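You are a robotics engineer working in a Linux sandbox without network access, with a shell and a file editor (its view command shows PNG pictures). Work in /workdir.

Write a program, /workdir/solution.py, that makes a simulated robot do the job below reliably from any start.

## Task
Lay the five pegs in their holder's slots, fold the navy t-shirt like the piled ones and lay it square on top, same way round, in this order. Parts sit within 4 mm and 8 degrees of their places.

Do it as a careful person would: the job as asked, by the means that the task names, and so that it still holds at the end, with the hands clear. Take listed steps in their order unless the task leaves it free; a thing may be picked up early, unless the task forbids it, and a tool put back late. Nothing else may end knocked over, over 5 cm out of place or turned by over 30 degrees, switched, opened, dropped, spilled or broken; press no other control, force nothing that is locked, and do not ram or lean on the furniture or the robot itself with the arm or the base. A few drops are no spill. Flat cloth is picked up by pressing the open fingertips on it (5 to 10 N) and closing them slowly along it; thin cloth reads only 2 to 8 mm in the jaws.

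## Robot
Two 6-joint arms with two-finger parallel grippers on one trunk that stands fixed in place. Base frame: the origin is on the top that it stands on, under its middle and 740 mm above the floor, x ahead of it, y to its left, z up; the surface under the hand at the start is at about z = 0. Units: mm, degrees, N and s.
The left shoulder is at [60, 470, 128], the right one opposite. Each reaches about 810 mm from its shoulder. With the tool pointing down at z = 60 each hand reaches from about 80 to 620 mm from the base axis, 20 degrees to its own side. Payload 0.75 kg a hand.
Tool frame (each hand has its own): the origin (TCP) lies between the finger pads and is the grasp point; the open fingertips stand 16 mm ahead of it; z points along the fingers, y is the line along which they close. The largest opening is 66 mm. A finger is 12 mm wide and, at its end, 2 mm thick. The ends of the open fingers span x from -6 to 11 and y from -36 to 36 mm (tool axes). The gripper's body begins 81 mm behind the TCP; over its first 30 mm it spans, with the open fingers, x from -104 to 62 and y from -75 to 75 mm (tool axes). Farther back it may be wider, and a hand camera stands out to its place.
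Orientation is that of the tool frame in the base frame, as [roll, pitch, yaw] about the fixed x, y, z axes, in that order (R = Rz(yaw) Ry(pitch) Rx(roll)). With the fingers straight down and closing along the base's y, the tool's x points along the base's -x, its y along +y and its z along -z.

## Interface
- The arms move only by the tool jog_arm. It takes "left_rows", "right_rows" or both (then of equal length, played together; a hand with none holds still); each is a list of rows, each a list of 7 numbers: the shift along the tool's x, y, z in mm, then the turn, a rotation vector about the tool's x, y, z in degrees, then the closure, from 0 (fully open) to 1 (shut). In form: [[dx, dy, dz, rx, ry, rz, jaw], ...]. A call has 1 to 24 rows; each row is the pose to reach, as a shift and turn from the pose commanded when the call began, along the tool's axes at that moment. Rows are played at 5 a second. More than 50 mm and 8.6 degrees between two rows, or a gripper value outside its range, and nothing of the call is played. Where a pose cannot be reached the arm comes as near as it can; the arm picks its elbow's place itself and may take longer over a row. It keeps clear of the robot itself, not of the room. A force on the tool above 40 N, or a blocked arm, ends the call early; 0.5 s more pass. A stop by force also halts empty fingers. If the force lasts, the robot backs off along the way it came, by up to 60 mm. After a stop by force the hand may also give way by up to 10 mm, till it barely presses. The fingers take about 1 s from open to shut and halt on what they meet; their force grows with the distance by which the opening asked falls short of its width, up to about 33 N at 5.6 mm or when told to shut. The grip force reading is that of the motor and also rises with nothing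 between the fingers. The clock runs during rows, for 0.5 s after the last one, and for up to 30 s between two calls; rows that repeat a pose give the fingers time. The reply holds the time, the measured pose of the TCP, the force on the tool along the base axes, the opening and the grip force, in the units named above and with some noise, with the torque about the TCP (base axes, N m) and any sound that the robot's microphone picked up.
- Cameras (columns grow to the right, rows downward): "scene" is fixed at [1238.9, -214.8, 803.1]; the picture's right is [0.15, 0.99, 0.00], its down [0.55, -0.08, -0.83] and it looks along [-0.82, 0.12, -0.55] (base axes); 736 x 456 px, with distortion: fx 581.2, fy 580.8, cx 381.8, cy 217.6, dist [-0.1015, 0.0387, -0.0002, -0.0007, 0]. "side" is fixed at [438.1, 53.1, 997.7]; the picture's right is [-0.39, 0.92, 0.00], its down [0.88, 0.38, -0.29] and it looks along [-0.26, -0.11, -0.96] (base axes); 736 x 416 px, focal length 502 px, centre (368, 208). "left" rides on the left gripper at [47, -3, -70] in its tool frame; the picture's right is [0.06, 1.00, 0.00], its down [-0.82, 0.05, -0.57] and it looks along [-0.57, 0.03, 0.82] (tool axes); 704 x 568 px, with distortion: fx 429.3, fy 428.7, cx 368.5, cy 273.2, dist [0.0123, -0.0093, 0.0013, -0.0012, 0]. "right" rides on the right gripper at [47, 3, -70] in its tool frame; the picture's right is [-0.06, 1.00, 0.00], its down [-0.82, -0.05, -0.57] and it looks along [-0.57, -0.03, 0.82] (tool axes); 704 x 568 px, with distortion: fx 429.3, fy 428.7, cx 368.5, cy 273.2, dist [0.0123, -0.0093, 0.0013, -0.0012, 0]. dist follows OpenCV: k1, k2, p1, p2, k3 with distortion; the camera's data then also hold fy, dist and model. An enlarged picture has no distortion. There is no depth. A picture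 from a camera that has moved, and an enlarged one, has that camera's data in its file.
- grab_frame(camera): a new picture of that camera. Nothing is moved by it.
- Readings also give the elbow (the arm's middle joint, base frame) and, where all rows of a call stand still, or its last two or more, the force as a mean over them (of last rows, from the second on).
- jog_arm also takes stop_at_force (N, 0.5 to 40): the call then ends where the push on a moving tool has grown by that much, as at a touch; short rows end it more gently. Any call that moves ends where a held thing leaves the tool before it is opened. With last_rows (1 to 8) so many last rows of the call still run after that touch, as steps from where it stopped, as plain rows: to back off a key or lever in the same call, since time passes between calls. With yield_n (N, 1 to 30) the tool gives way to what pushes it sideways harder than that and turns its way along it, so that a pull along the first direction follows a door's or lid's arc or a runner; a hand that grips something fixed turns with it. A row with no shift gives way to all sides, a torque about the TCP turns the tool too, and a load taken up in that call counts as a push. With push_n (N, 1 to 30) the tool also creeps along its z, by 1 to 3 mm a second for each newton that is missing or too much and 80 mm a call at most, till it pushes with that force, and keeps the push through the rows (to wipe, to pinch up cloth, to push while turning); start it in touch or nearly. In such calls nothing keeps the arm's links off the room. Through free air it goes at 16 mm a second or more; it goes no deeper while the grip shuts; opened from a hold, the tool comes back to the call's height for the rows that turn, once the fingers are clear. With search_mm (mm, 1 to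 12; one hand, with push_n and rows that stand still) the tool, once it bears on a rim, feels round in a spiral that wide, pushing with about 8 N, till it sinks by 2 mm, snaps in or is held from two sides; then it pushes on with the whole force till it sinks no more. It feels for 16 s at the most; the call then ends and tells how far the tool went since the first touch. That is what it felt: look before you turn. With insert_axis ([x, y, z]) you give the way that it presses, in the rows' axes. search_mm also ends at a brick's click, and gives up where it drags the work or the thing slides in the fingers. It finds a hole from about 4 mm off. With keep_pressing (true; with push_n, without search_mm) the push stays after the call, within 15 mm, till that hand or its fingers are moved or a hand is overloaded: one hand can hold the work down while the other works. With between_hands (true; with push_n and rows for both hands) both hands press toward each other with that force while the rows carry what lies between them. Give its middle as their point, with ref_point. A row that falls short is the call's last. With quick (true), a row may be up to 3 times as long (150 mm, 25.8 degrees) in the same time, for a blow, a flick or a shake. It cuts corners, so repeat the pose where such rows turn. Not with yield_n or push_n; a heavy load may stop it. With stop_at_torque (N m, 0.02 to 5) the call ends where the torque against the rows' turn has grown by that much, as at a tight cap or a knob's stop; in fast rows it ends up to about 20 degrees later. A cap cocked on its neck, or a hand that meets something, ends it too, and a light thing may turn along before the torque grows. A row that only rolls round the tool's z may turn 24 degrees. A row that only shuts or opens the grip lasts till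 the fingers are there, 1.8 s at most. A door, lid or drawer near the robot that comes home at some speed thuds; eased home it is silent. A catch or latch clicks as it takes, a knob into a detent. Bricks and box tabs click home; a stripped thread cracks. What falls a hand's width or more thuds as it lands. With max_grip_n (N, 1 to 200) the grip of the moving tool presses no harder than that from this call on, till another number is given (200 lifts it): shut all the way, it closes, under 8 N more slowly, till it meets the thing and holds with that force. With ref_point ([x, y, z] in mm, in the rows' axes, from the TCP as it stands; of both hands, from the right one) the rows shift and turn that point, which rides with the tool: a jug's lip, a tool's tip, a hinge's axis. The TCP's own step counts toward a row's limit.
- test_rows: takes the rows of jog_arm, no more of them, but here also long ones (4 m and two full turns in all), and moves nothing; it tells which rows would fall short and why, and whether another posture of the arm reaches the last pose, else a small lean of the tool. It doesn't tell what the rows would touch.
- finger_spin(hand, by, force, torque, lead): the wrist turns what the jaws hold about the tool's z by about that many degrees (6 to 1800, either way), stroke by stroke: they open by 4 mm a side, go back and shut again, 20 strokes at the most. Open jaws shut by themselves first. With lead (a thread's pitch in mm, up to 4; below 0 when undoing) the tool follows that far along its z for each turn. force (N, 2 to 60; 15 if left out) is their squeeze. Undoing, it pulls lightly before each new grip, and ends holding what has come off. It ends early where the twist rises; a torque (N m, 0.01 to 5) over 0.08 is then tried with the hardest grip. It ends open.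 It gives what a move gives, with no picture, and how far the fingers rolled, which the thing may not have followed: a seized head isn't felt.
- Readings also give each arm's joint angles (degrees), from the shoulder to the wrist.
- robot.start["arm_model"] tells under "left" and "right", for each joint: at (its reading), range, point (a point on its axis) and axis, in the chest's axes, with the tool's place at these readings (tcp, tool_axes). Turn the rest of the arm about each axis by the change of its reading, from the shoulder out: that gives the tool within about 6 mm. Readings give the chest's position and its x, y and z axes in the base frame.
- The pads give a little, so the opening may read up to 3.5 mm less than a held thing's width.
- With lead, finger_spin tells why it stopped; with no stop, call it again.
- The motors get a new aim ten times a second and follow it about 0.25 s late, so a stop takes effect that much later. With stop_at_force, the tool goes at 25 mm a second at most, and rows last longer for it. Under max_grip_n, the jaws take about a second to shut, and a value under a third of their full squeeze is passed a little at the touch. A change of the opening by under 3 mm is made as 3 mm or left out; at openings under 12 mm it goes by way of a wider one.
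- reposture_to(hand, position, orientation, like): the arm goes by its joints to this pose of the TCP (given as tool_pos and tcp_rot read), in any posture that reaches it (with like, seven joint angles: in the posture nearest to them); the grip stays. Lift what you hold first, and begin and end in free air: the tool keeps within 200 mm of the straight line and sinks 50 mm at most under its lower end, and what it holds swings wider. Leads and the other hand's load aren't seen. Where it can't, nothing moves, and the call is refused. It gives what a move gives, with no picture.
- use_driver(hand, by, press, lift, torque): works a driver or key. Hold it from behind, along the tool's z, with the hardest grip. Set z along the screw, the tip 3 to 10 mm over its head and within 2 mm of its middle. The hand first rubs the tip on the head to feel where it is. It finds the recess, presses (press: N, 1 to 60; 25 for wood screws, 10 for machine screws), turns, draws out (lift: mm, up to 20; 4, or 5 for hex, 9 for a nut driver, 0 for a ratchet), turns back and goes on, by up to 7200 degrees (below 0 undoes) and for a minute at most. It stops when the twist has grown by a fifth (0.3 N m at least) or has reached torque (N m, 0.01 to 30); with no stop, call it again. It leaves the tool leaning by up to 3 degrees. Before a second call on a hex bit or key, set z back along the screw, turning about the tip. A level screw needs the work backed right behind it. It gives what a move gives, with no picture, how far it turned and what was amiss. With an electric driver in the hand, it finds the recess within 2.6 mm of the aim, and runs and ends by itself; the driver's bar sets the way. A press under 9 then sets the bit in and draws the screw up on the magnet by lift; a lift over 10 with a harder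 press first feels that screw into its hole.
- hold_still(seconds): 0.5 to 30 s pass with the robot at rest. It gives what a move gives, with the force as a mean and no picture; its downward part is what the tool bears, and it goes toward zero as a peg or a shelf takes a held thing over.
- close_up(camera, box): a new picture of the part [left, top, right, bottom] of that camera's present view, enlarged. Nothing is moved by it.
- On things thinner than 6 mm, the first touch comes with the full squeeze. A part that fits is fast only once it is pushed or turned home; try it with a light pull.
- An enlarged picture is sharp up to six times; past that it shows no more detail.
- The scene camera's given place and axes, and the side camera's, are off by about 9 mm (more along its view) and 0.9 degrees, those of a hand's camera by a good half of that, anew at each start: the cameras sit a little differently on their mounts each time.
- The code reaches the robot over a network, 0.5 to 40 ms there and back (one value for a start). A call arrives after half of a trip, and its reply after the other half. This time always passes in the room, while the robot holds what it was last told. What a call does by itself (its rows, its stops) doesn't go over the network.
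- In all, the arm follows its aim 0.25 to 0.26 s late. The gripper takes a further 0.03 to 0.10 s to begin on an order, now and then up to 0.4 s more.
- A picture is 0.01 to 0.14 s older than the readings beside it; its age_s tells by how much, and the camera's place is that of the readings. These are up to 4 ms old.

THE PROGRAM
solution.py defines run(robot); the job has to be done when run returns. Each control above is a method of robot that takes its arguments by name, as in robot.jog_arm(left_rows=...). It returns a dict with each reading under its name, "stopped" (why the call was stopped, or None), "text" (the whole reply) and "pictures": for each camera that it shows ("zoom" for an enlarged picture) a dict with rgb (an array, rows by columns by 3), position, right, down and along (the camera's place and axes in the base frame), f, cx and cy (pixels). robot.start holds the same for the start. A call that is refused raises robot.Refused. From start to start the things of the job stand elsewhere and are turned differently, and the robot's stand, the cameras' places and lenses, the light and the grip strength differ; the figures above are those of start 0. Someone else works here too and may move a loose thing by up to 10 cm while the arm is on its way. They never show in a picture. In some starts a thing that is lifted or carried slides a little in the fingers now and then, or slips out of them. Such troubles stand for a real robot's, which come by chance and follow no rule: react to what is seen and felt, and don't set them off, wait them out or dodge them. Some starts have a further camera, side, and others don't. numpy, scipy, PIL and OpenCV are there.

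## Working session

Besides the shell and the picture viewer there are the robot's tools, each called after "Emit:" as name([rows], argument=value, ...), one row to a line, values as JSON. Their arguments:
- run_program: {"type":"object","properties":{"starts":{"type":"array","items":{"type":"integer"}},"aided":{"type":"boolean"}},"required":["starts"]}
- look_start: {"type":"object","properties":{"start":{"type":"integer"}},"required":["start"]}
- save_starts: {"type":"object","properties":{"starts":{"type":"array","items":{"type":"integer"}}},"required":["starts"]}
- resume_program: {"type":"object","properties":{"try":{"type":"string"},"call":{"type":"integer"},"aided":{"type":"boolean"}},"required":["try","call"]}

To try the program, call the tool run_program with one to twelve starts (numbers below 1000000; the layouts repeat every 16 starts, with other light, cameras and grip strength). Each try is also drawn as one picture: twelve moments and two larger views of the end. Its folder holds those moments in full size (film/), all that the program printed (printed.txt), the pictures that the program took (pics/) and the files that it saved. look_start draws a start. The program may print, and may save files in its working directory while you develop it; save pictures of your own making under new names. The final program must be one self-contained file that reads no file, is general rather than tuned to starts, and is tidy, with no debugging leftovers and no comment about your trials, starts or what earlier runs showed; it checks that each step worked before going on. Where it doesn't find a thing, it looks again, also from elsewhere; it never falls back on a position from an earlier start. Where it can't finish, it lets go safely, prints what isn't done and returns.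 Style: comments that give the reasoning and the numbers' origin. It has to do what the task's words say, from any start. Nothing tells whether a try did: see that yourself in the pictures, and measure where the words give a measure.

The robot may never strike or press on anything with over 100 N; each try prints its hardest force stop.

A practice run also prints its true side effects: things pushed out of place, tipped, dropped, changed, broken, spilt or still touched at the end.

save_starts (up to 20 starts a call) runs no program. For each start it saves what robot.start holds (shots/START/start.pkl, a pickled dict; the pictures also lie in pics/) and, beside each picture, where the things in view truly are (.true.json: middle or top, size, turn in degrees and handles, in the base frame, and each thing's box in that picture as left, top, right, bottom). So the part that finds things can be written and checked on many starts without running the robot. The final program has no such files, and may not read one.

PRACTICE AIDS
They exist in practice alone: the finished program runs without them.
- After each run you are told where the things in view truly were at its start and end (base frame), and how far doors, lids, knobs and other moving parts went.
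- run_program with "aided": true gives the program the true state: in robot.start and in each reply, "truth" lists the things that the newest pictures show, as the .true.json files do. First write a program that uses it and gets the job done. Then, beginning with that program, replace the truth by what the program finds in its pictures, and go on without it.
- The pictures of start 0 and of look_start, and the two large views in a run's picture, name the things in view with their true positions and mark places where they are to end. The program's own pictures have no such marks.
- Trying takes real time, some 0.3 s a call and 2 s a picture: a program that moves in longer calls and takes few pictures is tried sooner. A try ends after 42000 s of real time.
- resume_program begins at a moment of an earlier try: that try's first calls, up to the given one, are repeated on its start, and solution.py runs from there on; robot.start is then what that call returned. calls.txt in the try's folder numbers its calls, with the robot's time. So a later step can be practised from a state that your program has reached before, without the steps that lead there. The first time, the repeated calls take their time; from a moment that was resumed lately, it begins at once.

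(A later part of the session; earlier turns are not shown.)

```bash
cd /workdir && cat src/20_arm.py src/10_geometry.py
```

```text
# ---------------------------------------------------------------------- arms

# From robot.start["arm_model"]: with all joints at zero an arm stands straight up.
SHOULDERS = {"left": np.array([60.0, 470, 128]), "right": np.array([60.0, -470, 128])}
UPPER_ARM, FOREARM, HAND = 305.9, 300.0, 199.7
JOINT_AXES = np.eye(3)[[2, 1, 1, 2, 1, 2]]
LINKS = (0, 0, UPPER_ARM, FOREARM, 0, 0)
# The joints' ranges less some 5 degrees; the elbow stays 18 degrees short of straight.
JOINT_LOW = np.array([-170, -85, 18, -170, -100, -170])
JOINT_HIGH = np.array([170, 77, 160, 170, 121, 170])
# Rough masses (kg) and their centres on the upper arm, the forearm and the hand.
MASSES = ((1, 0.8, (0, 0, 153)), (2, 0.8, (0, 0, 150)), (5, 0.9, (-15, 0, 70)))
# The soft joints rest this far below their command per N m of that weight,
# and friction keeps them this far behind it (degrees, from command less reading).
DROOP = np.array([0, 0.12, 0.16, 0.5, 0.5, 0])
FRICTION = np.array([0.3, 0.55, 0.6, 0.22, 0.24, 0.33])

TIP = np.array([3.3, 0, 16])  # between the fingertips, in the tool frame
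FULL_OPENING = 66.0
FINGERS_DOWN = frame(turn=(0, 180, 0))


def joint_frames(joints):
    """Each joint's pose about the shoulder."""
    steps = (frame((0, 0, link), axis * angle)
             for link, axis, angle in zip(LINKS, JOINT_AXES, joints))
    return list(itertools.accumulate(steps, np.matmul))


def weight_torques(joints):
    """What the arm's own weight puts on each joint, in N m."""
    frames = np.array(joint_frames(joints))
    axes = np.einsum("jab,jb->ja", frames[:, :3, :3], JOINT_AXES)
    torques = np.zeros(6)
    for link, mass, centre in MASSES:
        lever = carry(frames[link], centre) - frames[:, :3, 3]
        moment = 9.8e-3 * mass * (lever[:, 0] * axes[:, 1] - lever[:, 1] * axes[:, 0])
        torques[:link + 1] += moment[:link + 1]
    return torques


def tool_pose(tip, yaw, lean):
    """Fingers down with the camera behind them as seen along yaw, then leaned.

    lean is a level vector: the way the fingers point, as long as the angle.
    """
    return (frame(tip, (lean[1], -lean[0], 0)) @ frame(turn=(0, 0, yaw))
            @ FINGERS_DOWN @ frame(-TIP))


class Arm:
    """One arm: its kinematics, the errors of its readings and where it was sent."""

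    # The errors of the readings, with their likely sizes: the joints' zeros, the
    # joints' give per N m, the place of the shoulder, and the camera's mount.
    ERROR_SIZES = np.array([1.5, 1.5, 1.5, 3, 3, 3] + [0.001, 0.15, 0.2, 1, 1.5, 0.001]
                           + [3, 3, 1.5] + [5, 5, 5, 0.4, 0.4, 0.4])

    def __init__(self, name, start):
        self.name = name
        self.side = 1 if name == "left" else -1
        self.shoulder = SHOULDERS[name]
        self.errors = np.zeros(len(self.ERROR_SIZES))
        self.joints = np.zeros(6)
        # What is added to the joints' commands: always, and in the way that each is going.
        self.trim, self.friction, self.going = np.zeros(6), FRICTION.copy(), np.zeros(6)
        self.take(start)
        self.mount = inverse(self.read) @ picture_pose(start["pictures"][name])
        self.command = self.read
        self.aim = dict(tip=self.tip, yaw=0.0, lean=np.zeros(2), opening=FULL_OPENING)

    def take(self, reply):
        """Keep this arm's readings from a reply."""
        self.read = frame(reply[self.name + "_tool_pos"])
        self.read[:3, :3] = Rotation.from_euler(
            "xyz", reply[self.name + "_tcp_rot"], degrees=True).as_matrix()
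        self.joints = self.joints_for(self.read)
        self.width = reply[self.name + "_grip_width"]
        self.force = np.array(reply[self.name + "_ft_force"], float)

    def forward(self, joints):
        return frame(self.shoulder) @ joint_frames(joints)[-1] @ frame((0, 0, HAND))

    def joints_for(self, pose):
        """Inverse kinematics, elbow up. Beyond its reach the elbow comes out straight."""
        wrist = pose[:3, 3] - HAND * pose[:3, 2] - self.shoulder
        cosine = (wrist @ wrist - UPPER_ARM ** 2 - FOREARM ** 2) / (2 * UPPER_ARM * FOREARM)
        elbow = np.degrees(np.arccos(np.clip(cosine, -1, 1)))
        waist = heading(wrist)
        pitch = (heading((wrist[2], norm(wrist[:2])))
                 - heading(FOREARM * toward(elbow) + (UPPER_ARM, 0)))
        rest = inverse(frame(turn=(0, 0, waist)) @ frame(turn=(0, pitch + elbow, 0))) @ pose
        twist, bend = heading(rest[:2, 2]), np.degrees(np.arccos(np.clip(rest[2, 2], -1, 1)))
        roll = heading((-rest[2, 0], rest[2, 1]))
        if abs(twist) > 120:  # the same pose with the wrist bent upward
            twist, bend, roll = wrap(twist + 180), -bend, wrap(roll + 180)
        return np.array([waist, pitch, elbow, twist, bend, roll])

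    def true_pose(self, joints, torques, errors):
        """Where the tool really is at these readings."""
        return frame(errors[12:15]) @ self.forward(joints + errors[:6] + errors[6:12] * torques)

    def readings_for(self, pose):
        """The readings at which the tool really has this pose."""
        joints = self.joints_for(frame(-self.errors[12:15]) @ pose)
        return joints - self.errors[:6] - self.errors[6:12] * weight_torques(joints)

    @property
    def pose(self):
        return self.true_pose(self.joints, weight_torques(self.joints), self.errors)

    @property
    def tip(self):
        return carry(self.pose, TIP)

    def bearing(self, place):
        return heading(np.asarray(place)[:2] - self.shoulder[:2])

    def reaches(self, pose):
        joints = self.joints_for(pose)
        read = joints - self.errors[:6]
        return joints[2] > JOINT_LOW[2] and all((JOINT_LOW - 3 < read) & (read < JOINT_HIGH))

    def lean_needed(self, tip, yaw, lean=(0, 0)):
        """The lean, with as much added away from the shoulder as the reach asks for."""
        outward = toward(self.bearing(tip))
        for extra in range(125):
            leaned = np.asarray(lean, float) + extra * outward
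            joints = self.joints_for(tool_pose(tip, yaw, leaned))
            if (joints[2] > JOINT_LOW[2] and joints[1] < JOINT_HIGH[1]
                    and joints[4] - self.errors[4] < JOINT_HIGH[4]):
                return leaned
        raise Setback(f"the {self.name} hand cannot reach {np.round(tip)}")

    def pose_for(self, aim):
        return tool_pose(aim["tip"], aim["yaw"],
                         self.lean_needed(aim["tip"], aim["yaw"], aim["lean"]))

    def commands_for(self, aims):
        """Poses to command so that the tool follows the aims despite droop and friction."""
        before, poses = self.joints, []
        for aim in aims:
            joints = self.readings_for(self.pose_for(aim))
            self.going = np.tanh(wrap(joints - before) / 0.15)
            poses.append(self.forward(joints + self.friction * self.going + self.trim
                                      - DROOP * weight_torques(joints)))
            before = joints
        return poses

    def miss(self):
        """How far the readings put the fingertips from their aim."""
        return self.tip - self.aim["tip"]


def step(tip=None, yaw=None, lean=None, opening=None, rows=None):
    """One leg of a hand's path. What is left out stays; rows makes the leg last longer."""
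    given = dict(tip=tip, yaw=yaw, lean=lean, opening=opening, rows=rows)
    return {key: np.asarray(value, float) for key, value in given.items() if value is not None}


def step_to(tool):
    """The step that gives the tool this pose."""
    tilt = np.degrees(np.arccos(np.clip(-tool[2, 2], -1, 1)))
    lean = tilt * toward(heading(tool[:2, 2]))
    upright = frame(turn=(-lean[1], lean[0], 0)) @ tool
    return step(carry(tool, TIP), yaw_of(upright) + 180, lean)


class Hands:
    """Moves one arm or both along paths of the fingertips."""

    # jog_arm allows 24 rows, and 50 mm and 8.6 degrees from one row to the next.
    ROWS, SHIFT, TURN = 24, 49.0, 8.4

    def __init__(self, robot):
        self.robot = robot
        self.left, self.right = Arm("left", robot.start), Arm("right", robot.start)
        self.both = (self.left, self.right)

    def take(self, reply):
        for arm in self.both:
            arm.take(reply)
        self.clock = reply["clock"]  #dev

    def other(self, arm):
        return self.right if arm is self.left else self.left

    def anchor(self, arm):
        """Rows count from a command that no reading tells; reposture_to makes it known."""
        pose = arm.commands_for([arm.aim])[0]
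        angles = Rotation.from_matrix(pose[:3, :3]).as_euler("xyz", degrees=True)
        now = self.robot.hold_still(seconds=0.5)[arm.name + "_joint angles"]
        try:
            self.take(self.robot.reposture_to(hand=arm.name, position=pose[:3, 3].tolist(),
                                              orientation=angles.tolist(), like=list(now)))
            arm.command = pose
        except self.robot.Refused:
            log("anchor refused")  #dev
            pass

    def move(self, paths, stride=40.0, **options):
        """Play each arm's list of steps, leg by leg in time with the other's.

        stride is the fingertips' way per row, at five rows a second.
        Returns False if the robot ended the move early.
        """
        aims = self._sample(paths, stride)
        poses = {arm: arm.commands_for(aims[arm]) for arm in paths}
        rows = list(self._within_limits(aims, poses))
        for first in range(0, len(rows), self.ROWS):
            if not self._play(rows[first:first + self.ROWS], options):
                return False
        return True

    def go(self, arm, *steps, **options):
        return self.move({arm: steps}, **options)

    def press(self, paths, force):
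        """Play the steps while the tools, which lean alike, push down with this force."""
        down = np.mean([-arm.command[2, :3] for arm in paths], axis=0)
        self.move(paths, push_n=force, insert_axis=down.tolist())
        for arm in paths:  # the robot has moved its command by itself, to near the reading
            arm.command = arm.forward(arm.joints)
            arm.aim = dict(arm.aim, tip=arm.tip)

    def settle(self, arm, tolerance, tries=4, axes=None):
        """Work off what friction and droop have left. Only for a tool in free air.

        With axes the tolerance holds along them, and three times as much otherwise.
        """
        for _ in range(tries):
            miss = arm.miss()
            if max(norm(miss) / 3, norm(miss if axes is None else axes @ miss)) < tolerance:
                break
            left_over = wrap(arm.readings_for(arm.pose_for(arm.aim)) - arm.joints)
            arm.trim = np.clip(arm.trim + 0.3 * left_over, -1.2, 1.2)
            arm.friction = np.clip(arm.friction + 0.3 * left_over * arm.going, 0, 2 * FRICTION)
            self.go(arm, step())

    def _sample(self, paths, stride):
        aims = {arm: [arm.aim] for arm in paths}
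        for legs in itertools.zip_longest(*paths.values(), fillvalue={}):
            ends, count = {}, 1
            for arm, leg in zip(paths, legs):
                start = aims[arm][-1]
                end = ends[arm] = {key: leg.get(key, start[key]) for key in start}
                # The wrist rolls half a turn to either side of the arm's own bearing.
                bearing = arm.bearing(end["tip"])
                end["yaw"] = bearing + wrap(end["yaw"] - bearing)
                swing = np.hypot(end["yaw"] - start["yaw"], norm(end["lean"] - start["lean"]))
                count = max(count, norm(end["tip"] - start["tip"]) / stride, swing / 7.2,
                            leg.get("rows", 1))
            count = int(np.ceil(count))
            for arm, end in ends.items():
                start = aims[arm][-1]
                aims[arm] += [{key: start[key] + (end[key] - start[key]) * row / count
                               for key in start} for row in range(1, count + 1)]
        return {arm: path[1:] for arm, path in aims.items()}

    def _within_limits(self, aims, poses):
        """Yield rows as {arm: (pose, aim)}, split where one would be too long."""
        last = {arm: arm.command for arm in aims}
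        for row in range(len(next(iter(aims.values())))):
            changes = {}
            for arm in aims:
                change = inverse(last[arm]) @ poses[arm][row]
                changes[arm] = np.r_[change[:3, 3], turn_of(change)]
            parts = 1 + int(max(max(norm(change[:3]) / self.SHIFT, norm(change[3:]) / self.TURN)
                                for change in changes.values()))
            for part in range(1, parts + 1):
                yield {arm: (nudged(last[arm], changes[arm] * part / parts), aims[arm][row])
                       for arm in aims}
            last = {arm: poses[arm][row] for arm in aims}

    def _play(self, rows, options):
        arguments = {}
        for arm in rows[0]:
            changes = [(inverse(arm.command) @ row[arm][0], row[arm][1]) for row in rows]
            arguments[arm.name + "_rows"] = [
                [*change[:3, 3].tolist(), *turn_of(change).tolist(),
                 float(np.clip(1 - aim["opening"] / FULL_OPENING, 0, 1))]
                for change, aim in changes]
        reply = self.robot.jog_arm(**arguments, **options)
        self.take(reply)
        for arm in rows[0]:
            arm.command, arm.aim = rows[-1][arm]
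            log_move(arm, reply, len(rows))  #dev
            # After a stop or a shortfall the robot counts on from where the tool is.
            if reply["stopped"] or f"{arm.name} hand out of reach" in reply["text"]:
                arm.command = arm.forward(arm.joints)
            if reply["stopped"]:
                nearest = min((row[arm][1] for row in rows),
                              key=lambda aim: norm(aim["tip"] - arm.tip))
                arm.aim = dict(nearest, tip=arm.tip)
        return not reply["stopped"]


"""Lay five pegs in their holder, fold the navy t-shirt and lay it on the pile.

Lengths are in mm and angles in degrees, in the base frame unless said otherwise.
A pose is a 4 x 4 matrix. The table top is z = 0.
"""
import itertools
from functools import cached_property

import cv2
import numpy as np
from scipy.ndimage import map_coordinates
from scipy.optimize import least_squares
from scipy.spatial.transform import Rotation


class Setback(Exception):
    """A step did not work out. The caller looks again and starts the step anew."""


# ------------------------------------------------------------------ geometry

def frame(position=(0, 0, 0), turn=(0, 0, 0)):
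    """The pose with this origin and this rotation vector."""
    pose = np.eye(4)
    pose[:3, :3] = cv2.Rodrigues(np.radians(np.asarray(turn, float)))[0]
    pose[:3, 3] = position
    return pose


def flat(place, yaw, z=0.0):
    """The pose of a thing that lies level."""
    return frame((place[0], place[1], z), (0, 0, yaw))


def nudged(pose, change):
    """The pose shifted and turned along its own axes (three numbers each)."""
    return pose @ frame(change[:3], change[3:6])


def inverse(pose):
    return np.linalg.inv(pose)


def carry(pose, points):
    """Points given in a pose's own axes, as seen from outside it."""
    return np.asarray(points, float) @ pose[:3, :3].T + pose[:3, 3]


def turn_of(pose):
    return np.degrees(cv2.Rodrigues(np.ascontiguousarray(pose[:3, :3]))[0].ravel())


def norm(vector):
    return float(np.linalg.norm(vector))


def heading(vector):
    return float(np.degrees(np.arctan2(vector[1], vector[0])))


def toward(angle):
    """The level unit vector with this heading."""
    return np.array([np.cos(np.radians(angle)), np.sin(np.radians(angle))])


def yaw_of(pose):
    return heading(pose[:2, 0])


def wrap(angle, period=360):
    return (angle + period / 2) % period - period / 2


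def at_height(places, z):
    """Places on the table (the last axis holds x and y) raised to a height."""
    places = np.asarray(places, float)[..., :2]
    return np.concatenate([places, np.full(places.shape[:-1] + (1,), float(z))], -1)


def within(pose, places):
    """Places on the table in the own axes of a level pose."""
    return carry(inverse(pose), at_height(places, 0))[..., :2]


def placed(pose, places):
    """Places given in the own axes of a level pose, on the table."""
    return carry(pose, at_height(places, 0))[..., :2]
```

```bash
cd /workdir && cat src/70_slide.py; ls tools exp; cat exp/r.py; cat tools/lg.sh tools/crop.py tools/hangs.py tools/pic.py; nproc; free -g
```

```text
# ------------------------------------------------------------------- sliding

def number(place):
    """A place or a way on the table as x + iy; a product then turns it."""
    return place[..., 0] + 1j * place[..., 1]


def pair(value):
    return np.stack([np.real(value), np.imag(value)], -1)


class Slider:
    """A firm thing that one hand slides elsewhere for a while, and then back to its place.

    The open fingertips push low on one of its sides. It then moves square to that side,
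    and follows them along an arc. Its pose is planned as the complex numbers middle and along.
    """

    NAME = HALF = PUSH_HEIGHT = LEANS = OPENING = None
    GAP = 32.0  # the fingers come down this far from the side
    # A stroke is one of these ways in the thing's own axes, bends (per mm) and lengths.
    WAYS, BENDS, LENGTHS = np.ix_([1, 1j, -1, -1j], np.radians(np.linspace(-0.3, 0.3, 11)),
                                  np.arange(0, 420, 14.0))
    # The feet of the pole and of the arms, as middle and radius.
    FEET = (((0, 0), 45), (SHOULDERS["left"][:2], 110), (SHOULDERS["right"][:2], 110))

    def __init__(self, cell, arm, table):
        self.cell, self.hands, self.arm, self.table = cell, cell.hands, arm, table
        self.pose = self.home = None
        feet = np.min([np.linalg.norm(Chart.PLACES - middle, axis=-1) - radius
                       for middle, radius in self.FEET], axis=0)
        self.room = np.minimum(feet, Chart.depth(table)) - 10  # what each cell has to spare

    def locate(self):
        raise NotImplementedError

    def corners(self, middle, along):
        """Far left, near left, near right and far right, on the last axis."""
        own = number(self.HALF * [(1, 1), (-1, 1), (-1, -1), (1, -1)])
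        return np.expand_dims(middle, -1) + np.multiply.outer(along, own)

    @staticmethod
    def numbers(pose):
        return number(pose[:, 3]), number(pose[:, 0])

    def slide(self, shortfall, cloth=None):
        """Push until shortfall(corners), a distance from what is wanted, is under 12 mm.

        cloth is a mask to keep off; it is given on the way out, and not on the way back.
        Returns the shortfall that is left.
        """
        for strokes_left in range(6, -1, -1):
            self.locate()
            left = shortfall(self.corners(*self.numbers(self.pose)))
            log("  slide", self.NAME, self.pose[:2, 3], round(yaw_of(self.pose), 1), round(left), truth_of(self))  #dev
            stroke = strokes_left and left > 12 and self.best_stroke(shortfall, cloth)
            if not stroke:
                return left
            if self.home is None:
                self.home = self.pose
            self.push(*stroke)

    def slide_home(self):
        """True if it is well within the 50 mm and 30 degrees that the task allows."""
        if self.home is None:
            return True
        home = self.corners(*self.numbers(self.home))
        self.slide(lambda corners: np.abs(corners - home).mean(-1) - 4)
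        off = inverse(self.home) @ self.pose
        return norm(off[:2, 3]) < 38 and abs(yaw_of(off)) < 22

    def strokes(self, middle, along):
        """Where all strokes take it from some poses, with the fingertips' place and way."""
        turns = self.BENDS * self.LENGTHS
        start = np.multiply.outer(along, self.WAYS)
        middle = (np.expand_dims(middle, (-1, -2, -3))
                  + start * self.LENGTHS * np.sinc(turns / 2 / np.pi) * np.exp(0.5j * turns))
        way = start * np.exp(1j * turns)
        # The table's friction resists a turn at the mean radius, 0.55 of that of the corners.
        offset = self.BENDS * (0.55 * norm(self.HALF)) ** 2
        tip = middle - way * (np.abs(pair(self.WAYS)) @ self.HALF + 1j * offset)
        return middle, way / self.WAYS, tip, way

    def hand_fits(self, tip, way):
        """The hand reaches there, and its camera keeps off the arm's foot and the pole."""
        shoulder, camera = number(self.arm.shoulder), tip - 65 * way
        return ((abs(camera - shoulder) < 570) & (np.minimum(abs(tip), abs(camera)) > 75)
                & (np.minimum(abs(tip - shoulder), abs(camera - shoulder)) > 195))

    def best_stroke(self, shortfall, cloth):
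        """The first of the two strokes that do most good, as (way, bend, length) indices."""
        off_cloth = np.full(self.room.shape, 1e3) if cloth is None else -Chart.depth(cloth) - 35

        def spare(middle, along):
            corners = self.corners(middle, along)
            outline = np.linspace(corners, np.roll(corners, 1, -1), 4, endpoint=False)
            return Chart.values(np.minimum(self.room, off_cloth), pair(outline)).min((0, -1))

        def costs(middle, along, tip, way):
            start = tip - self.GAP * way
            free = (spare(middle, along) >= least) & self.hand_fits(tip, way)
            free &= (self.hand_fits(start, way) & (Chart.values(off_cloth, pair(start)) > 0))[..., :1]
            free = np.logical_and.accumulate(free, -1)
            if cloth is not None:  # on the way out, only what can be undone from the other side
                free &= self.hand_fits(2 * middle - start, -way)
            effort = 8 + self.LENGTHS * (0.05 + 8 * np.abs(self.BENDS))
            return np.where(self.LENGTHS == 0, 0, np.where(free, effort, np.inf))

        # Where the thing stands or has stood in a margin, it may go on doing so.
        least = min(0, *(spare(*self.numbers(pose)) - 2
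                         for pose in (self.pose, self.home if cloth is None else self.pose)))
        first = self.strokes(*self.numbers(self.pose))
        total = costs(*first)
        moved = np.isfinite(total) & (self.LENGTHS > 0)
        second = self.strokes(first[0][moved], first[1][moved])
        rest = costs(*second) + np.maximum(shortfall(self.corners(*second[:2])), 0)
        total[moved] += rest.min((1, 2, 3), initial=np.inf)
        total[..., 0] = shortfall(self.corners(*self.numbers(self.pose)))
        best = np.unravel_index(total.argmin(), total.shape)
        return best if best[2] else None

    def pushing(self, tip, way, roll):
        """The step for the fingertips at a place, leaning the way they push if they can."""
        tip, yaw = at_height(pair(tip), self.PUSH_HEIGHT), heading(pair(way)) + roll
        lean = next((lean for lean in self.LEANS
                     if self.arm.reaches(tool_pose(tip, yaw, lean * pair(way)))), 0)
        return step(tip, yaw, lean * pair(way), self.OPENING)

    def push(self, side, bend, length):
        middle, along, tips, ways = (values[side, bend, :length + 1]
                                     for values in self.strokes(*self.numbers(self.pose)))
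        log("  stroke", side, pair(middle[-1]), round(heading(pair(along[-1]))))  #dev
        # The wrist cannot roll a full half turn, so toward its shoulder the hand pushes backward.
        arm = self.arm
        roll = 180 * (np.abs(np.angle(ways / (tips - number(arm.shoulder)), deg=True)).max() > 150)
        start = self.pushing(tips[0] - self.GAP * ways[0], ways[0], roll)
        self.hands.go(arm, self.cell.rise_step(arm, 150), dict(start, tip=start["tip"] + (0, 0, 140)),
                      step(start["tip"] + (0, 0, 45)), stride=46)
        self.hands.go(arm, start, stop_at_force=20)
        back = 0
        if norm(arm.tip - start["tip"]) < 15:  # or else it has come down on something
            self.hands.go(arm, *(self.pushing(tip, way, roll) for tip, way in zip(tips, ways)))
            self.pose, back = flat(pair(middle[-1]), heading(pair(along[-1]))), 25 * ways[-1]
        clear = at_height(arm.aim["tip"][:2] - pair(back), arm.aim["tip"][2] + 10)
        self.hands.go(arm, step(clear), step(at_height(clear, 150)))


class Holder(Slider):
    NAME, HALF, PUSH_HEIGHT, LEANS, OPENING = "holder", HOLDER_SIZE / 2, 7.5, (12, 25), 54.0

    def __init__(self, cell, table, pose):
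        super().__init__(cell, cell.right, table)
        self.pose = pose

    def locate(self):
        for distance in (200, 300, 380):
            pose_step = vantage(self.arm, self.pose[:2, 3], distance)
            view = self.cell.view_from(self.arm, pose_step or self.cell.rest_step(self.arm))
            found = find_holder(view, self.pose)
            if found:
                turn = wrap(yaw_of(found[0]) - yaw_of(self.pose), 180)
                self.pose = flat(found[0][:2, 3], yaw_of(self.pose) + turn)
                return
        raise Setback("the holder is not to be seen")


class Pile(Slider):
    """Pushed by its lowest shirt; the fingers lean so that they keep off those above."""

    NAME, HALF, PUSH_HEIGHT, LEANS, OPENING = "pile", np.array([122, 107.0]), 10, (30, 22, 12), 66.0
    TOP = 41.0
    SIDE_LOOKS = ((350, 500), (350, 700), (350, 280))

    def __init__(self, cell, table):
        super().__init__(cell, cell.left, table)
        self.cover = None  # the outline that it has with the navy shirt on it

    def look(self, places, covered):
        """From over these places: the mask of the pile's top, and the places on its edge."""
        views = []
        for place in places:
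            # Seen along its length it fits between the fingers.
            turn = 0 if self.pose is None else wrap(yaw_of(self.pose) - self.arm.bearing(place), 90)
            pose_step = vantage(self.arm, place, 330, turn) or self.cell.rest_step(self.arm)
            views.append(self.cell.view_from(self.arm, pose_step))
        # Its rounded edges show 9 mm below its top; the navy shirt adds 30 mm.
        chart = Chart(views, self.TOP - 9 + 30 * covered)
        top = largest_part((chart.grey | chart.navy & covered) & self.table)
        return top, chart.edge(top, chart.wood | chart.navy & (not covered)), chart

    def locate(self):
        """Look from where it was, or from elsewhere, until it is in the middle of a view."""
        covered = self.cover is not None
        for place in ([] if self.pose is None else [self.pose[:2, 3]]) + list(self.SIDE_LOOKS):
            for _ in range(3):
                top, edge, _ = self.look([place], covered)
                if top.sum() * Chart.CELL ** 2 < 6000:  # an eighth of it
                    break
                middle = Chart.PLACES[top].mean(0)
                if len(edge) > 80 and norm(middle - place) < 70:
                    pose, misses = fit_outline(edge, self.cover if covered else PILE_OUTLINE,
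                                               [flat(middle, yaw) for yaw in (-30, 0, 30)])
                    log("  pile", pose[:2, 3], round(yaw_of(pose), 1), np.percentile(misses, [50, 80, 95]))  #dev
                    if np.median(misses) < 12:
                        self.pose = pose
                        return
                place = middle
        raise Setback("the pile is not to be seen")

    def learn_cover(self):
        """Learn its outline with the navy shirt on it. Returns that shirt's edge, in own axes."""
        _, edge, chart = self.look(placed(self.pose, [(-50, 0), (50, 0)]), True)
        navy_edge = chart.edge(chart.shirt, chart.known)
        if min(len(edge), len(navy_edge)) < 80:
            raise Setback("the shirt is not to be seen on the pile")
        self.cover = cv2.convexHull(within(self.pose, edge).astype(np.float32))[:, 0]
        return within(self.pose, navy_edge)
exp:
c1.py
e1.py
e10.py
e11.py
e12.py
e13.py
e14.py
e15.py
e16.py
e17.py
e18.py
e2.py
e3.py
e4.py
e5.py
e6.py
e7.py
e8.py
e9.py
f1.py
f2.py
lc.py
m1.py
r.py
x_base.py

tools:
build.py
cal1.py
cal2.py
cal3.py
crop.py
fing.py
fit_sag.py
hangs.py
last.sh
lg.sh
lib.py
lint.py
mont.py
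ortho.py
pic.py
see.sh
show.sh
t_chart.py
t_col.py
t_col2.py
t_face.py
t_find.py
t_hang.py
t_pile.py
t_seated.py
t_slide.py
top.py
z.sh
def run(robot):
    try:
        job=job_load(robot,'049_start11/spread')
        log('face up',job.lies_face_up())
        job.fold_sides(); job_save(job,'sides')
        job.fold_in_half(); job_save(job,'half'); dev_zoom((480,0,20))
        job.fetch_pile(); job_save(job,'fetch')
        job.stack(); job_save(job,'stack'); job.check_stack(); log(job.tidy())
    except Setback as e: print(e); job_save(job,'bad')
#!/bin/bash
# lg.sh RUN [from-pattern]: the log without moves (but with stops)
sed -n "/${2:-SAVED state}/,\$p" /workdir/runs/$1/log.txt | grep -v "^friction\|^    pic\|^SAVED" | awk '!/^    t=/ || /!!/' | sed 's/array//g; s/dict_values//g; s/  */ /g' | cut -c1-${CUT:-220}
#!/usr/bin/env python3
"""crop.py cols width x0 x1 y0 y1 charts... : crops of chart jpgs (mm)"""
import sys,cv2,os
sys.path.insert(0,'/workdir/tools')
from mont import mont
cols,w,x0,x1,y0,y1=map(int,sys.argv[1:7]); fs=sys.argv[7:]
ims=[cv2.resize(cv2.imread(f)[(x0-30)//2:(x1-30)//2,(y0+640)//2:(y1+640)//2],None,fx=3,fy=3,interpolation=cv2.INTER_CUBIC) for f in fs]
cv2.imwrite('/workdir/v/m.png',mont(ims,cols,w,[f.split('/')[-2][:3]+f.split('/')[-2][9:]+' '+os.path.basename(f)[6:-4] for f in fs]))
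#!/usr/bin/env python3
"""hangs.py run first-call [cam] [cols] [width]: pictures of one camera from a call on"""
import sys,cv2
sys.path.insert(0,'/workdir/tools')
from mont import mont
from pic import pics
a=sys.argv+[None]*4; P=pics(a[1]); lo,_,hi=a[2].partition('-'); cs=[c for c in P if int(lo)<=c<=int(hi or 9999) and (a[3] or 'scene') in P[c]]
cv2.imwrite('/workdir/v/m.png',mont([cv2.imread(P[c]) for c in cs],int(a[4] or 4),int(a[5] or 460),[str(c) for c in cs])); print(cs)
#!/usr/bin/env python3
"""pic.py run cols width call... : montage of the pictures taken at these call numbers (a-b ranges allowed)"""
import sys, glob, re, cv2
sys.path.insert(0,'/workdir/tools')
from mont import mont
def pics(run):
    d=f'/workdir/runs/{run}'
    calls=[int(l.split()[1]) for l in open(d+'/log.txt') if l.strip().startswith('pic ')]
    fs=[f for f in sorted(glob.glob(d+'/pics/*.png'),key=lambda f:int(f.split('/')[-1].split('_')[0])) if not f.split('/')[-1].startswith('000')]
    return dict(zip(calls,fs[-len(calls):] if len(fs)>len(calls) else fs))
if __name__=='__main__':
    P=pics(sys.argv[1]); want=[]
    for a in sys.argv[4:]:
        lo,_,hi=a.partition('-'); want+=[c for c in P if int(lo)<=c<=int(hi or lo)]
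    cv2.imwrite('/workdir/v/m.png',mont([cv2.imread(P[c]) for c in want],int(sys.argv[2]),int(sys.argv[3]),[str(c) for c in want])); print(want)
2
               total        used        free      shared  buff/cache   available
Mem:               3           0           3           0           0           3
Swap:              0           0           0
```

```bash
cd /workdir && ls runs/057_start14/chart_* | tr '\n' ' ' | sed 's#runs/057_start14/##g'; echo; ls runs/057_start15/chart_* | tr '\n' ' ' | sed 's#runs/057_start15/##g'; echo; CUT=200 tools/lg.sh 057_start14 | head -90
```

```text
chart_173_01.jpg chart_184_02.jpg chart_186_03.jpg chart_189_04.jpg chart_204_05.jpg chart_212_06.jpg chart_214_07.jpg chart_218_08.jpg chart_226_09.jpg chart_231_10.jpg chart_239_11.jpg chart_241_12.jpg chart_245_13.jpg chart_253_14.jpg chart_259_15.jpg chart_269_16.jpg chart_277_17.jpg chart_283_18.jpg chart_293_19.jpg chart_296_20.jpg chart_304_21.jpg chart_306_22.jpg chart_310_23.jpg chart_318_24.jpg chart_323_25.jpg chart_331_26.jpg chart_333_27.jpg chart_337_28.jpg chart_345_29.jpg chart_351_30.jpg chart_361_31.jpg chart_385_32.jpg chart_403_33.jpg chart_413_34.jpg chart_416_35.jpg chart_422_36.jpg chart_428_37.jpg chart_432_38.jpg chart_448_39.jpg chart_452_40.jpg chart_458_41.jpg chart_464_42.jpg chart_470_43.jpg 
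chart_181_01.jpg chart_192_02.jpg chart_194_03.jpg chart_198_04.jpg chart_208_05.jpg chart_216_06.jpg chart_221_07.jpg chart_229_08.jpg chart_231_09.jpg chart_233_10.jpg chart_235_11.jpg chart_239_12.jpg chart_247_13.jpg chart_252_14.jpg chart_260_15.jpg chart_262_16.jpg chart_264_17.jpg chart_266_18.jpg chart_270_19.jpg chart_278_20.jpg chart_284_21.jpg chart_294_22.jpg chart_302_23.jpg chart_308_24.jpg chart_318_25.jpg chart_326_26.jpg chart_328_27.jpg chart_332_28.jpg chart_335_29.jpg chart_343_30.jpg chart_345_31.jpg chart_354_32.jpg chart_361_33.jpg chart_371_34.jpg chart_379_35.jpg chart_381_36.jpg chart_385_37.jpg chart_393_38.jpg chart_398_39.jpg chart_406_40.jpg chart_408_41.jpg chart_410_42.jpg chart_412_43.jpg chart_416_44.jpg chart_424_45.jpg chart_430_46.jpg chart_440_47.jpg chart_448_48.jpg chart_454_49.jpg chart_464_50.jpg chart_472_51.jpg chart_474_52.jpg chart_476_53.jpg chart_478_54.jpg chart_482_55.jpg chart_490_56.jpg chart_495_57.jpg chart_503_58.jpg chart_505_59.jpg chart_507_60.jpg chart_509_61.jpg chart_513_62.jpg chart_521_63.jpg chart_527_64.jpg chart_537_65.jpg chart_547_66.jpg chart_558_67.jpg chart_566_68.jpg 
table 568.0 -520.0
 slide holder [ 404.2 -302.9] 41.7 90 TRUE (404,-298,42)
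 stroke 2 [ 330. -386.5] 55
 slide holder [ 326.6 -391.3] 54.7 -6 TRUE (326,-387,55)
 pile [299.2 551.4] 21.5 [1.3 2.5 3.7]
==== DONE room t 271.7 w 324
 corner right [336.2 103.2] [334.4 105.2] TRUE [[340, 283, 6], [325, 231, 2], [274, 278, 1], [327, 106, 7]] [262, 201, 2] 0.2 top 80.0
 pinch [('right', 1.0, ([324.4, 134.7, 12. ]), ([0.4, 6.7]), 24)]
 pinch [('right', 4.6, ([330.1, 130.9, 13. ]), ([6.1, 2.9]), 24)]
 corner left [330. -10.] [317.4 16.7] TRUE [[348, -263, 1], [326, 14, 2], [319, -119, 1], [318, -337, 327]] [341, -342, 90] 0.28 top 347.0
 pinch [('left', 4.3, ([303.5, -5.1, 5.6]), ([ 1.5, -5.1]), 24)]
 chord 466.1779950040671
 span 476.0124372723287 ([26.066562118167543, 25.92100060950371])
HANG 71 [111.5 110. ] TRUE [[278, 66, 159], [257, 236, 402], [224, 115, 86], [246, -242, 420]] [233, -141, 193] 0.23 top 438.0
 loose end 448.3333333333333 109.66666666666667 TRUE [[400, 65, 12], [172, 252, 33], [449, 115, 1], [165, -254, 46]] [338, -141, 2] 0.52 top 65.0
 corner left [460. 120.] [448.9 117.9] TRUE [[400, 64, 12], [179, 255, 4], [449, 115, 1], [164, -254, 45]] [338, -141, 2] 0.53 top 64.0
 pinch [('left', 4.3, ([426.2, 112.8, 6.3]), ([ 2.2, -3.2]), 24)]
 span 478.763855418945 ([26.066562118167543, 23.169582462887465])
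HANG 305 [ 65.5 150.1] TRUE [[213, -142, 48], [249, 189, 70], [252, 248, 404], [247, -242, 415]] [276, -13, 321] 0.17 top 433.0
 corner right [ 210. -165.] [ 177.8 -129.4] TRUE [[187, -139, 2], [203, 186, 15], [479, 246, 35], [495, -244, 3]] [478, -13, 1] 0.65 top 64.0
 pinch [('right', 5.3, ([ 207.7, -119.7, 7.1]), ([1.7, 6.3]), 24)]
 span 473.40398432923973 ([31.42643320787281, 23.169582462887465])
HANG 145 [ 95.7 -138. ] TRUE [[246, -244, 414], [214, -37, 177], [252, 245, 403], [242, -131, 82]] [252, 127, 182] 0.15 top 441.0
 loose end 464.75 -124.58333333333333 TRUE [[168, -260, 40], [331, -38, 2], [171, 258, 34], [469, -135, 12]] [378, 130, 2] 0.61 top 67.0
 corner right [ 460. -120.] [ 462.5 -141.5] TRUE [[128, -266, 2], [331, -38, 2], [170, 258, 33], [468, -135, 12]] [378, 130, 2] 0.66 top 60.0
 pinch [('right', 4.3, ([ 444.4, -133.9, 5.8]), ([2.4, 2.1]), 24)]
 span 485.0 ([19.738391727910937, 23.169582462887465])
HANG 333 [ 67.5 -137.3] TRUE [[241, -163, 64], [241, 171, 68], [251, 251, 404], [254, -253, 411]] [269, 2, 297] 0.15 top 434.0
LAID TRUE [[87, -167, 2], [111, 174, 5], [371, 250, 2], [365, -256, 2]] [378, 2, 2] 0.67 top 43.0
 pinch [('left', 2.2, ([414.6, 85.5, 10.7]), ([ 5.6, -5.5]), 30), ('right', 1.9, ([412.3, -88.4, 9.1]), ([3.3, 2.6]), 30)]
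 hem 99.0 ([([418., 85.]), ([418., -85.])]) ([([414.6, 85.5]), ([412.3, -88.4])])
CHECK [622.6 -9.8] -2.4 [ 4.1 22.5 42.5 60.4] TRUE [[143, -162, 2], [160, 182, 6], [455, 211, 6], [496, -251, 1]] [519, 2, 2] 0.83 top 33.0
PRINT Shirt: the shirt does not lie flat
==== DONE bad t 430.2 w 2819
 slide holder [ 326.6 -391.5] 54.7 -6 TRUE (326,-387,55)
==== DONE room t 437.1 w 2825
 corner right [ 485.4 -256.9] [ 487.4 -254.8] TRUE [[143, -162, 2], [160, 182, 6], [455, 211, 6], [496, -251, 1]] [519, 2, 2] 0.83 top 33.0
 pinch [('right', 2.9, ([ 482.7, -231.2, 5.1]), ([6.7, 2.8]), 24)]
 corner left [330. -10.] [268. -7.4] TRUE [[362, -204, 9], [241, -13, 3], [377, -124, 11], [327, -345, 308]] [340, -286, 84] 0.27 top 338.0
 corner left [268. -7.4] [271.7 -7.7] TRUE [[362, -204, 9], [241, -13, 3], [377, -124, 11], [327, -345, 308]] [340, -286, 84] 0.27 top 338.0
 pinch [('left', 3.1, ([281.1, -25.3, 5.8]), ([ 5.1, -7.3]), 24)]
 chord 451.94628796022437
 span 483.97105320253837 ([24.03945649982003, 19.989490297641588])
HANG 157 [95.4 93.9] TRUE [[218, 48, 163], [236, 243, 403], [240, 145, 87], [259, -252, 403]] [242, -123, 179] 0.19 top 434.0
 loose end 464.70588235294116 132.23529411764707 TRUE [[337, 49, 1], [152, 260, 34], [467, 137, 6], [181, -269, 35]] [377, -129, 2] 0.62 top 66.0
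 corner left [460. 120.] [463.2 141.2] TRUE [[339, 50, 1], [135, 252, 2], [466, 137, 6], [179, -269, 34]] [378, -130, 2] 0.63 top 57.0
 pinch [('left', 3.4, ([443.7, 132.6, 7.4]), ([ 5.7, -3.4]), 24)]
 span 482.69162102610846 ([24.03945649982003, 21.268922474071534])
HANG 336 [63.9 84.2] TRUE [[241, -152, 56], [237, 179, 62], [256, 247, 410], [258, -251, 405]] [296, 2, 297] 0.19 top 435.0
 corner right [ 210. -165.] [ 197.5 -158.9] TRUE [[198, -161, 2], [188, 174, 9], [483, 249, 37], [476, -260, 8]] [538, 2, 2] 0.71 top 62.0
 pinch [('right', 5.3, ([ 227.1, -144.6, 6.7]), ([5.1, 1.4]), 24)]
 span 473.8322795551071 ([32.89879797082135, 21.268922474071534])
HANG 155 [ 95.8 -116.7] TRUE [[244, -246, 415], [220, -39, 168], [259, 242, 407], [237, -142, 81]] [257, 125, 179] 0.17 top 437.0
 loose end 462.625 -144.625 TRUE [[167, -265, 44], [327, -33, 1], [171, 257, 39], [468, -141, 5]] [377, 128, 2] 0.6 top 66.0
 corner right [ 460. -120.] [ 463.6 -150.7] TRUE [[152, -264, 4], [327, -33, 1], [171, 257, 37], [467, -141, 5]] [377, 128, 2] 0.64 top 62.0
 pinch [('right', 4.1, ([ 439. , -144.5, 5.7]), ([1. , 1.5]), 24)]
 span 481.3066677068807 ([25.42440981904774, 21.268922474071534])
HANG 337 [ 59.6 147.9] TRUE [[236, -173, 59], [240, 168, 62], [257, 246, 410], [258, -240, 406]] [303, 5, 293] 0.21 top 434.0
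LAID TRUE [[79, -174, 2], [80, 164, 8], [371, 258, 6], [372, -252, 1]] [447, 6, 3] 0.74 top 30.0
 pinch [('left', 2.9, ([445.3, 86.8, 6.8]), ([ 4.3, -4.2]), 30), ('right', 2.4, ([422.7, -87.4, 7.5]), ([3.7, 3.6]), 30)]
 hem 81.0 ([([450., 85.]), ([428., -85.])]) ([([445.3, 86.8]), ([422.7, -87.4])])
CHECK [575.4 10.4] 2.6 [ 3.6 7.6 11.1 16.2] TRUE [[106, -188, 2], [90, 154, 7], [456, 264, 2], [477, -246, 1]] [561, 15, 3] 0.95 top 25.0
FACE left [557. 179.4 246.9] 0.020364046
FACE right [ 549.2 -162.7 241.8] 0.0074715614
==== DONE spread t 588.7 w 4633
 hem corner [-461.9 174.4]
 pinch [('left', 3.1, ([117.8, 151.7, 5.3]), ([ 5.4, -3.8]), 24)]
 hem corner [-461.9 -175.9]
 pinch [('right', 1.9, ([ 126.5, -175.9, 7.4]), ([-1. , 1.7]), 24)]
 cuffs ([([-119.2, 259.1]), ([-123.1, -252.6])]) ([([-151.1, 252.6]), ([-139.9, -251.2])]) TRUE [[112, -33, 19], [118, 1, 18], [424, 259, 3], [459, -244, 2]] [560, 18, 7] 0.78 top 30.0
 pinch [('right', 2.6, ([ 444.3, -226.9, 4.7]), ([3.9, 7.8]), 24)]
 pinch [('left', 2.6, ([412.7, 236.8, 6.1]), ([ 5.1, -6.2]), 24)]
CHECK [567.3 13. ] 3.0 [ 2.3 5.7 7.9 13.9] TRUE [[120, -27, 14], [127, 2, 13], [472, -29, 25], [457, 23, 20]] [560, 20, 3] 0.52 top 36.0
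==== DONE sides t 659.1 w 5323
 pinch [('left', 5.5, ([103.2, 60.2, 6.2]), ([ 5.5, -6.9]), 28), ('right', 1.9, ([111.2, -90.9, 7.9]), ([2.7, 4. ]), 28)]
 held ([([-461. , 71.2]), ([-460.8, -80.1])])
CHECK [566.8 14.4] 2.5 [ 2.7 7.9 9.5 18.2] TRUE [[555, -24, 5], [548, 101, 5], [464, -28, 23], [448, 26, 19]] [553, 20, 2] 0.27 top 40.0
==== DONE half t 678.0 w 5582
 pile [299.4 551.1] 21.6 [1.4 2.5 3.9]
 slide pile [299.4 551.1] 21.6 352 TRUE (294,552,22) (281,553,20)
 stroke 3 [325.2 289.8] -10
 pile [344. 296.8] -3.3 [1.3 2.4 3.9]
 slide pile [344. 296.8] -3.3 31 TRUE (339,298,-1) (331,310,-3)
 stroke 3 [341.6 268.9] -7
 pile [346.3 265. ] -3.9 [1. 2.3 4.4]
 slide pile [346.3 265. ] -3.9 3 TRUE (342,267,-2) (334,278,-5)
CHECK [567.4 15.1] 2.6 [ 2.9 7.8 9.6 17.6] TRUE [[555, -24, 5], [548, 101, 5], [464, -28, 23], [448, 26, 19]] [553, 20, 2] 0.27 top 40.0
==== DONE fetch t 719.6 w 5625
 pinch [('left', 6.0, ([349.2, 84.2, 10.1]), ([ 6.1, -7.4]), 20), ('right', 7.7, ([355.2, -80.2, 11.4]), ([ 2.6, -1.5]), 20)]
 held ([([-214.8, 79.1]), ([-216.3, -85.5])]) 231.62827841603178 180.5801609968077
```

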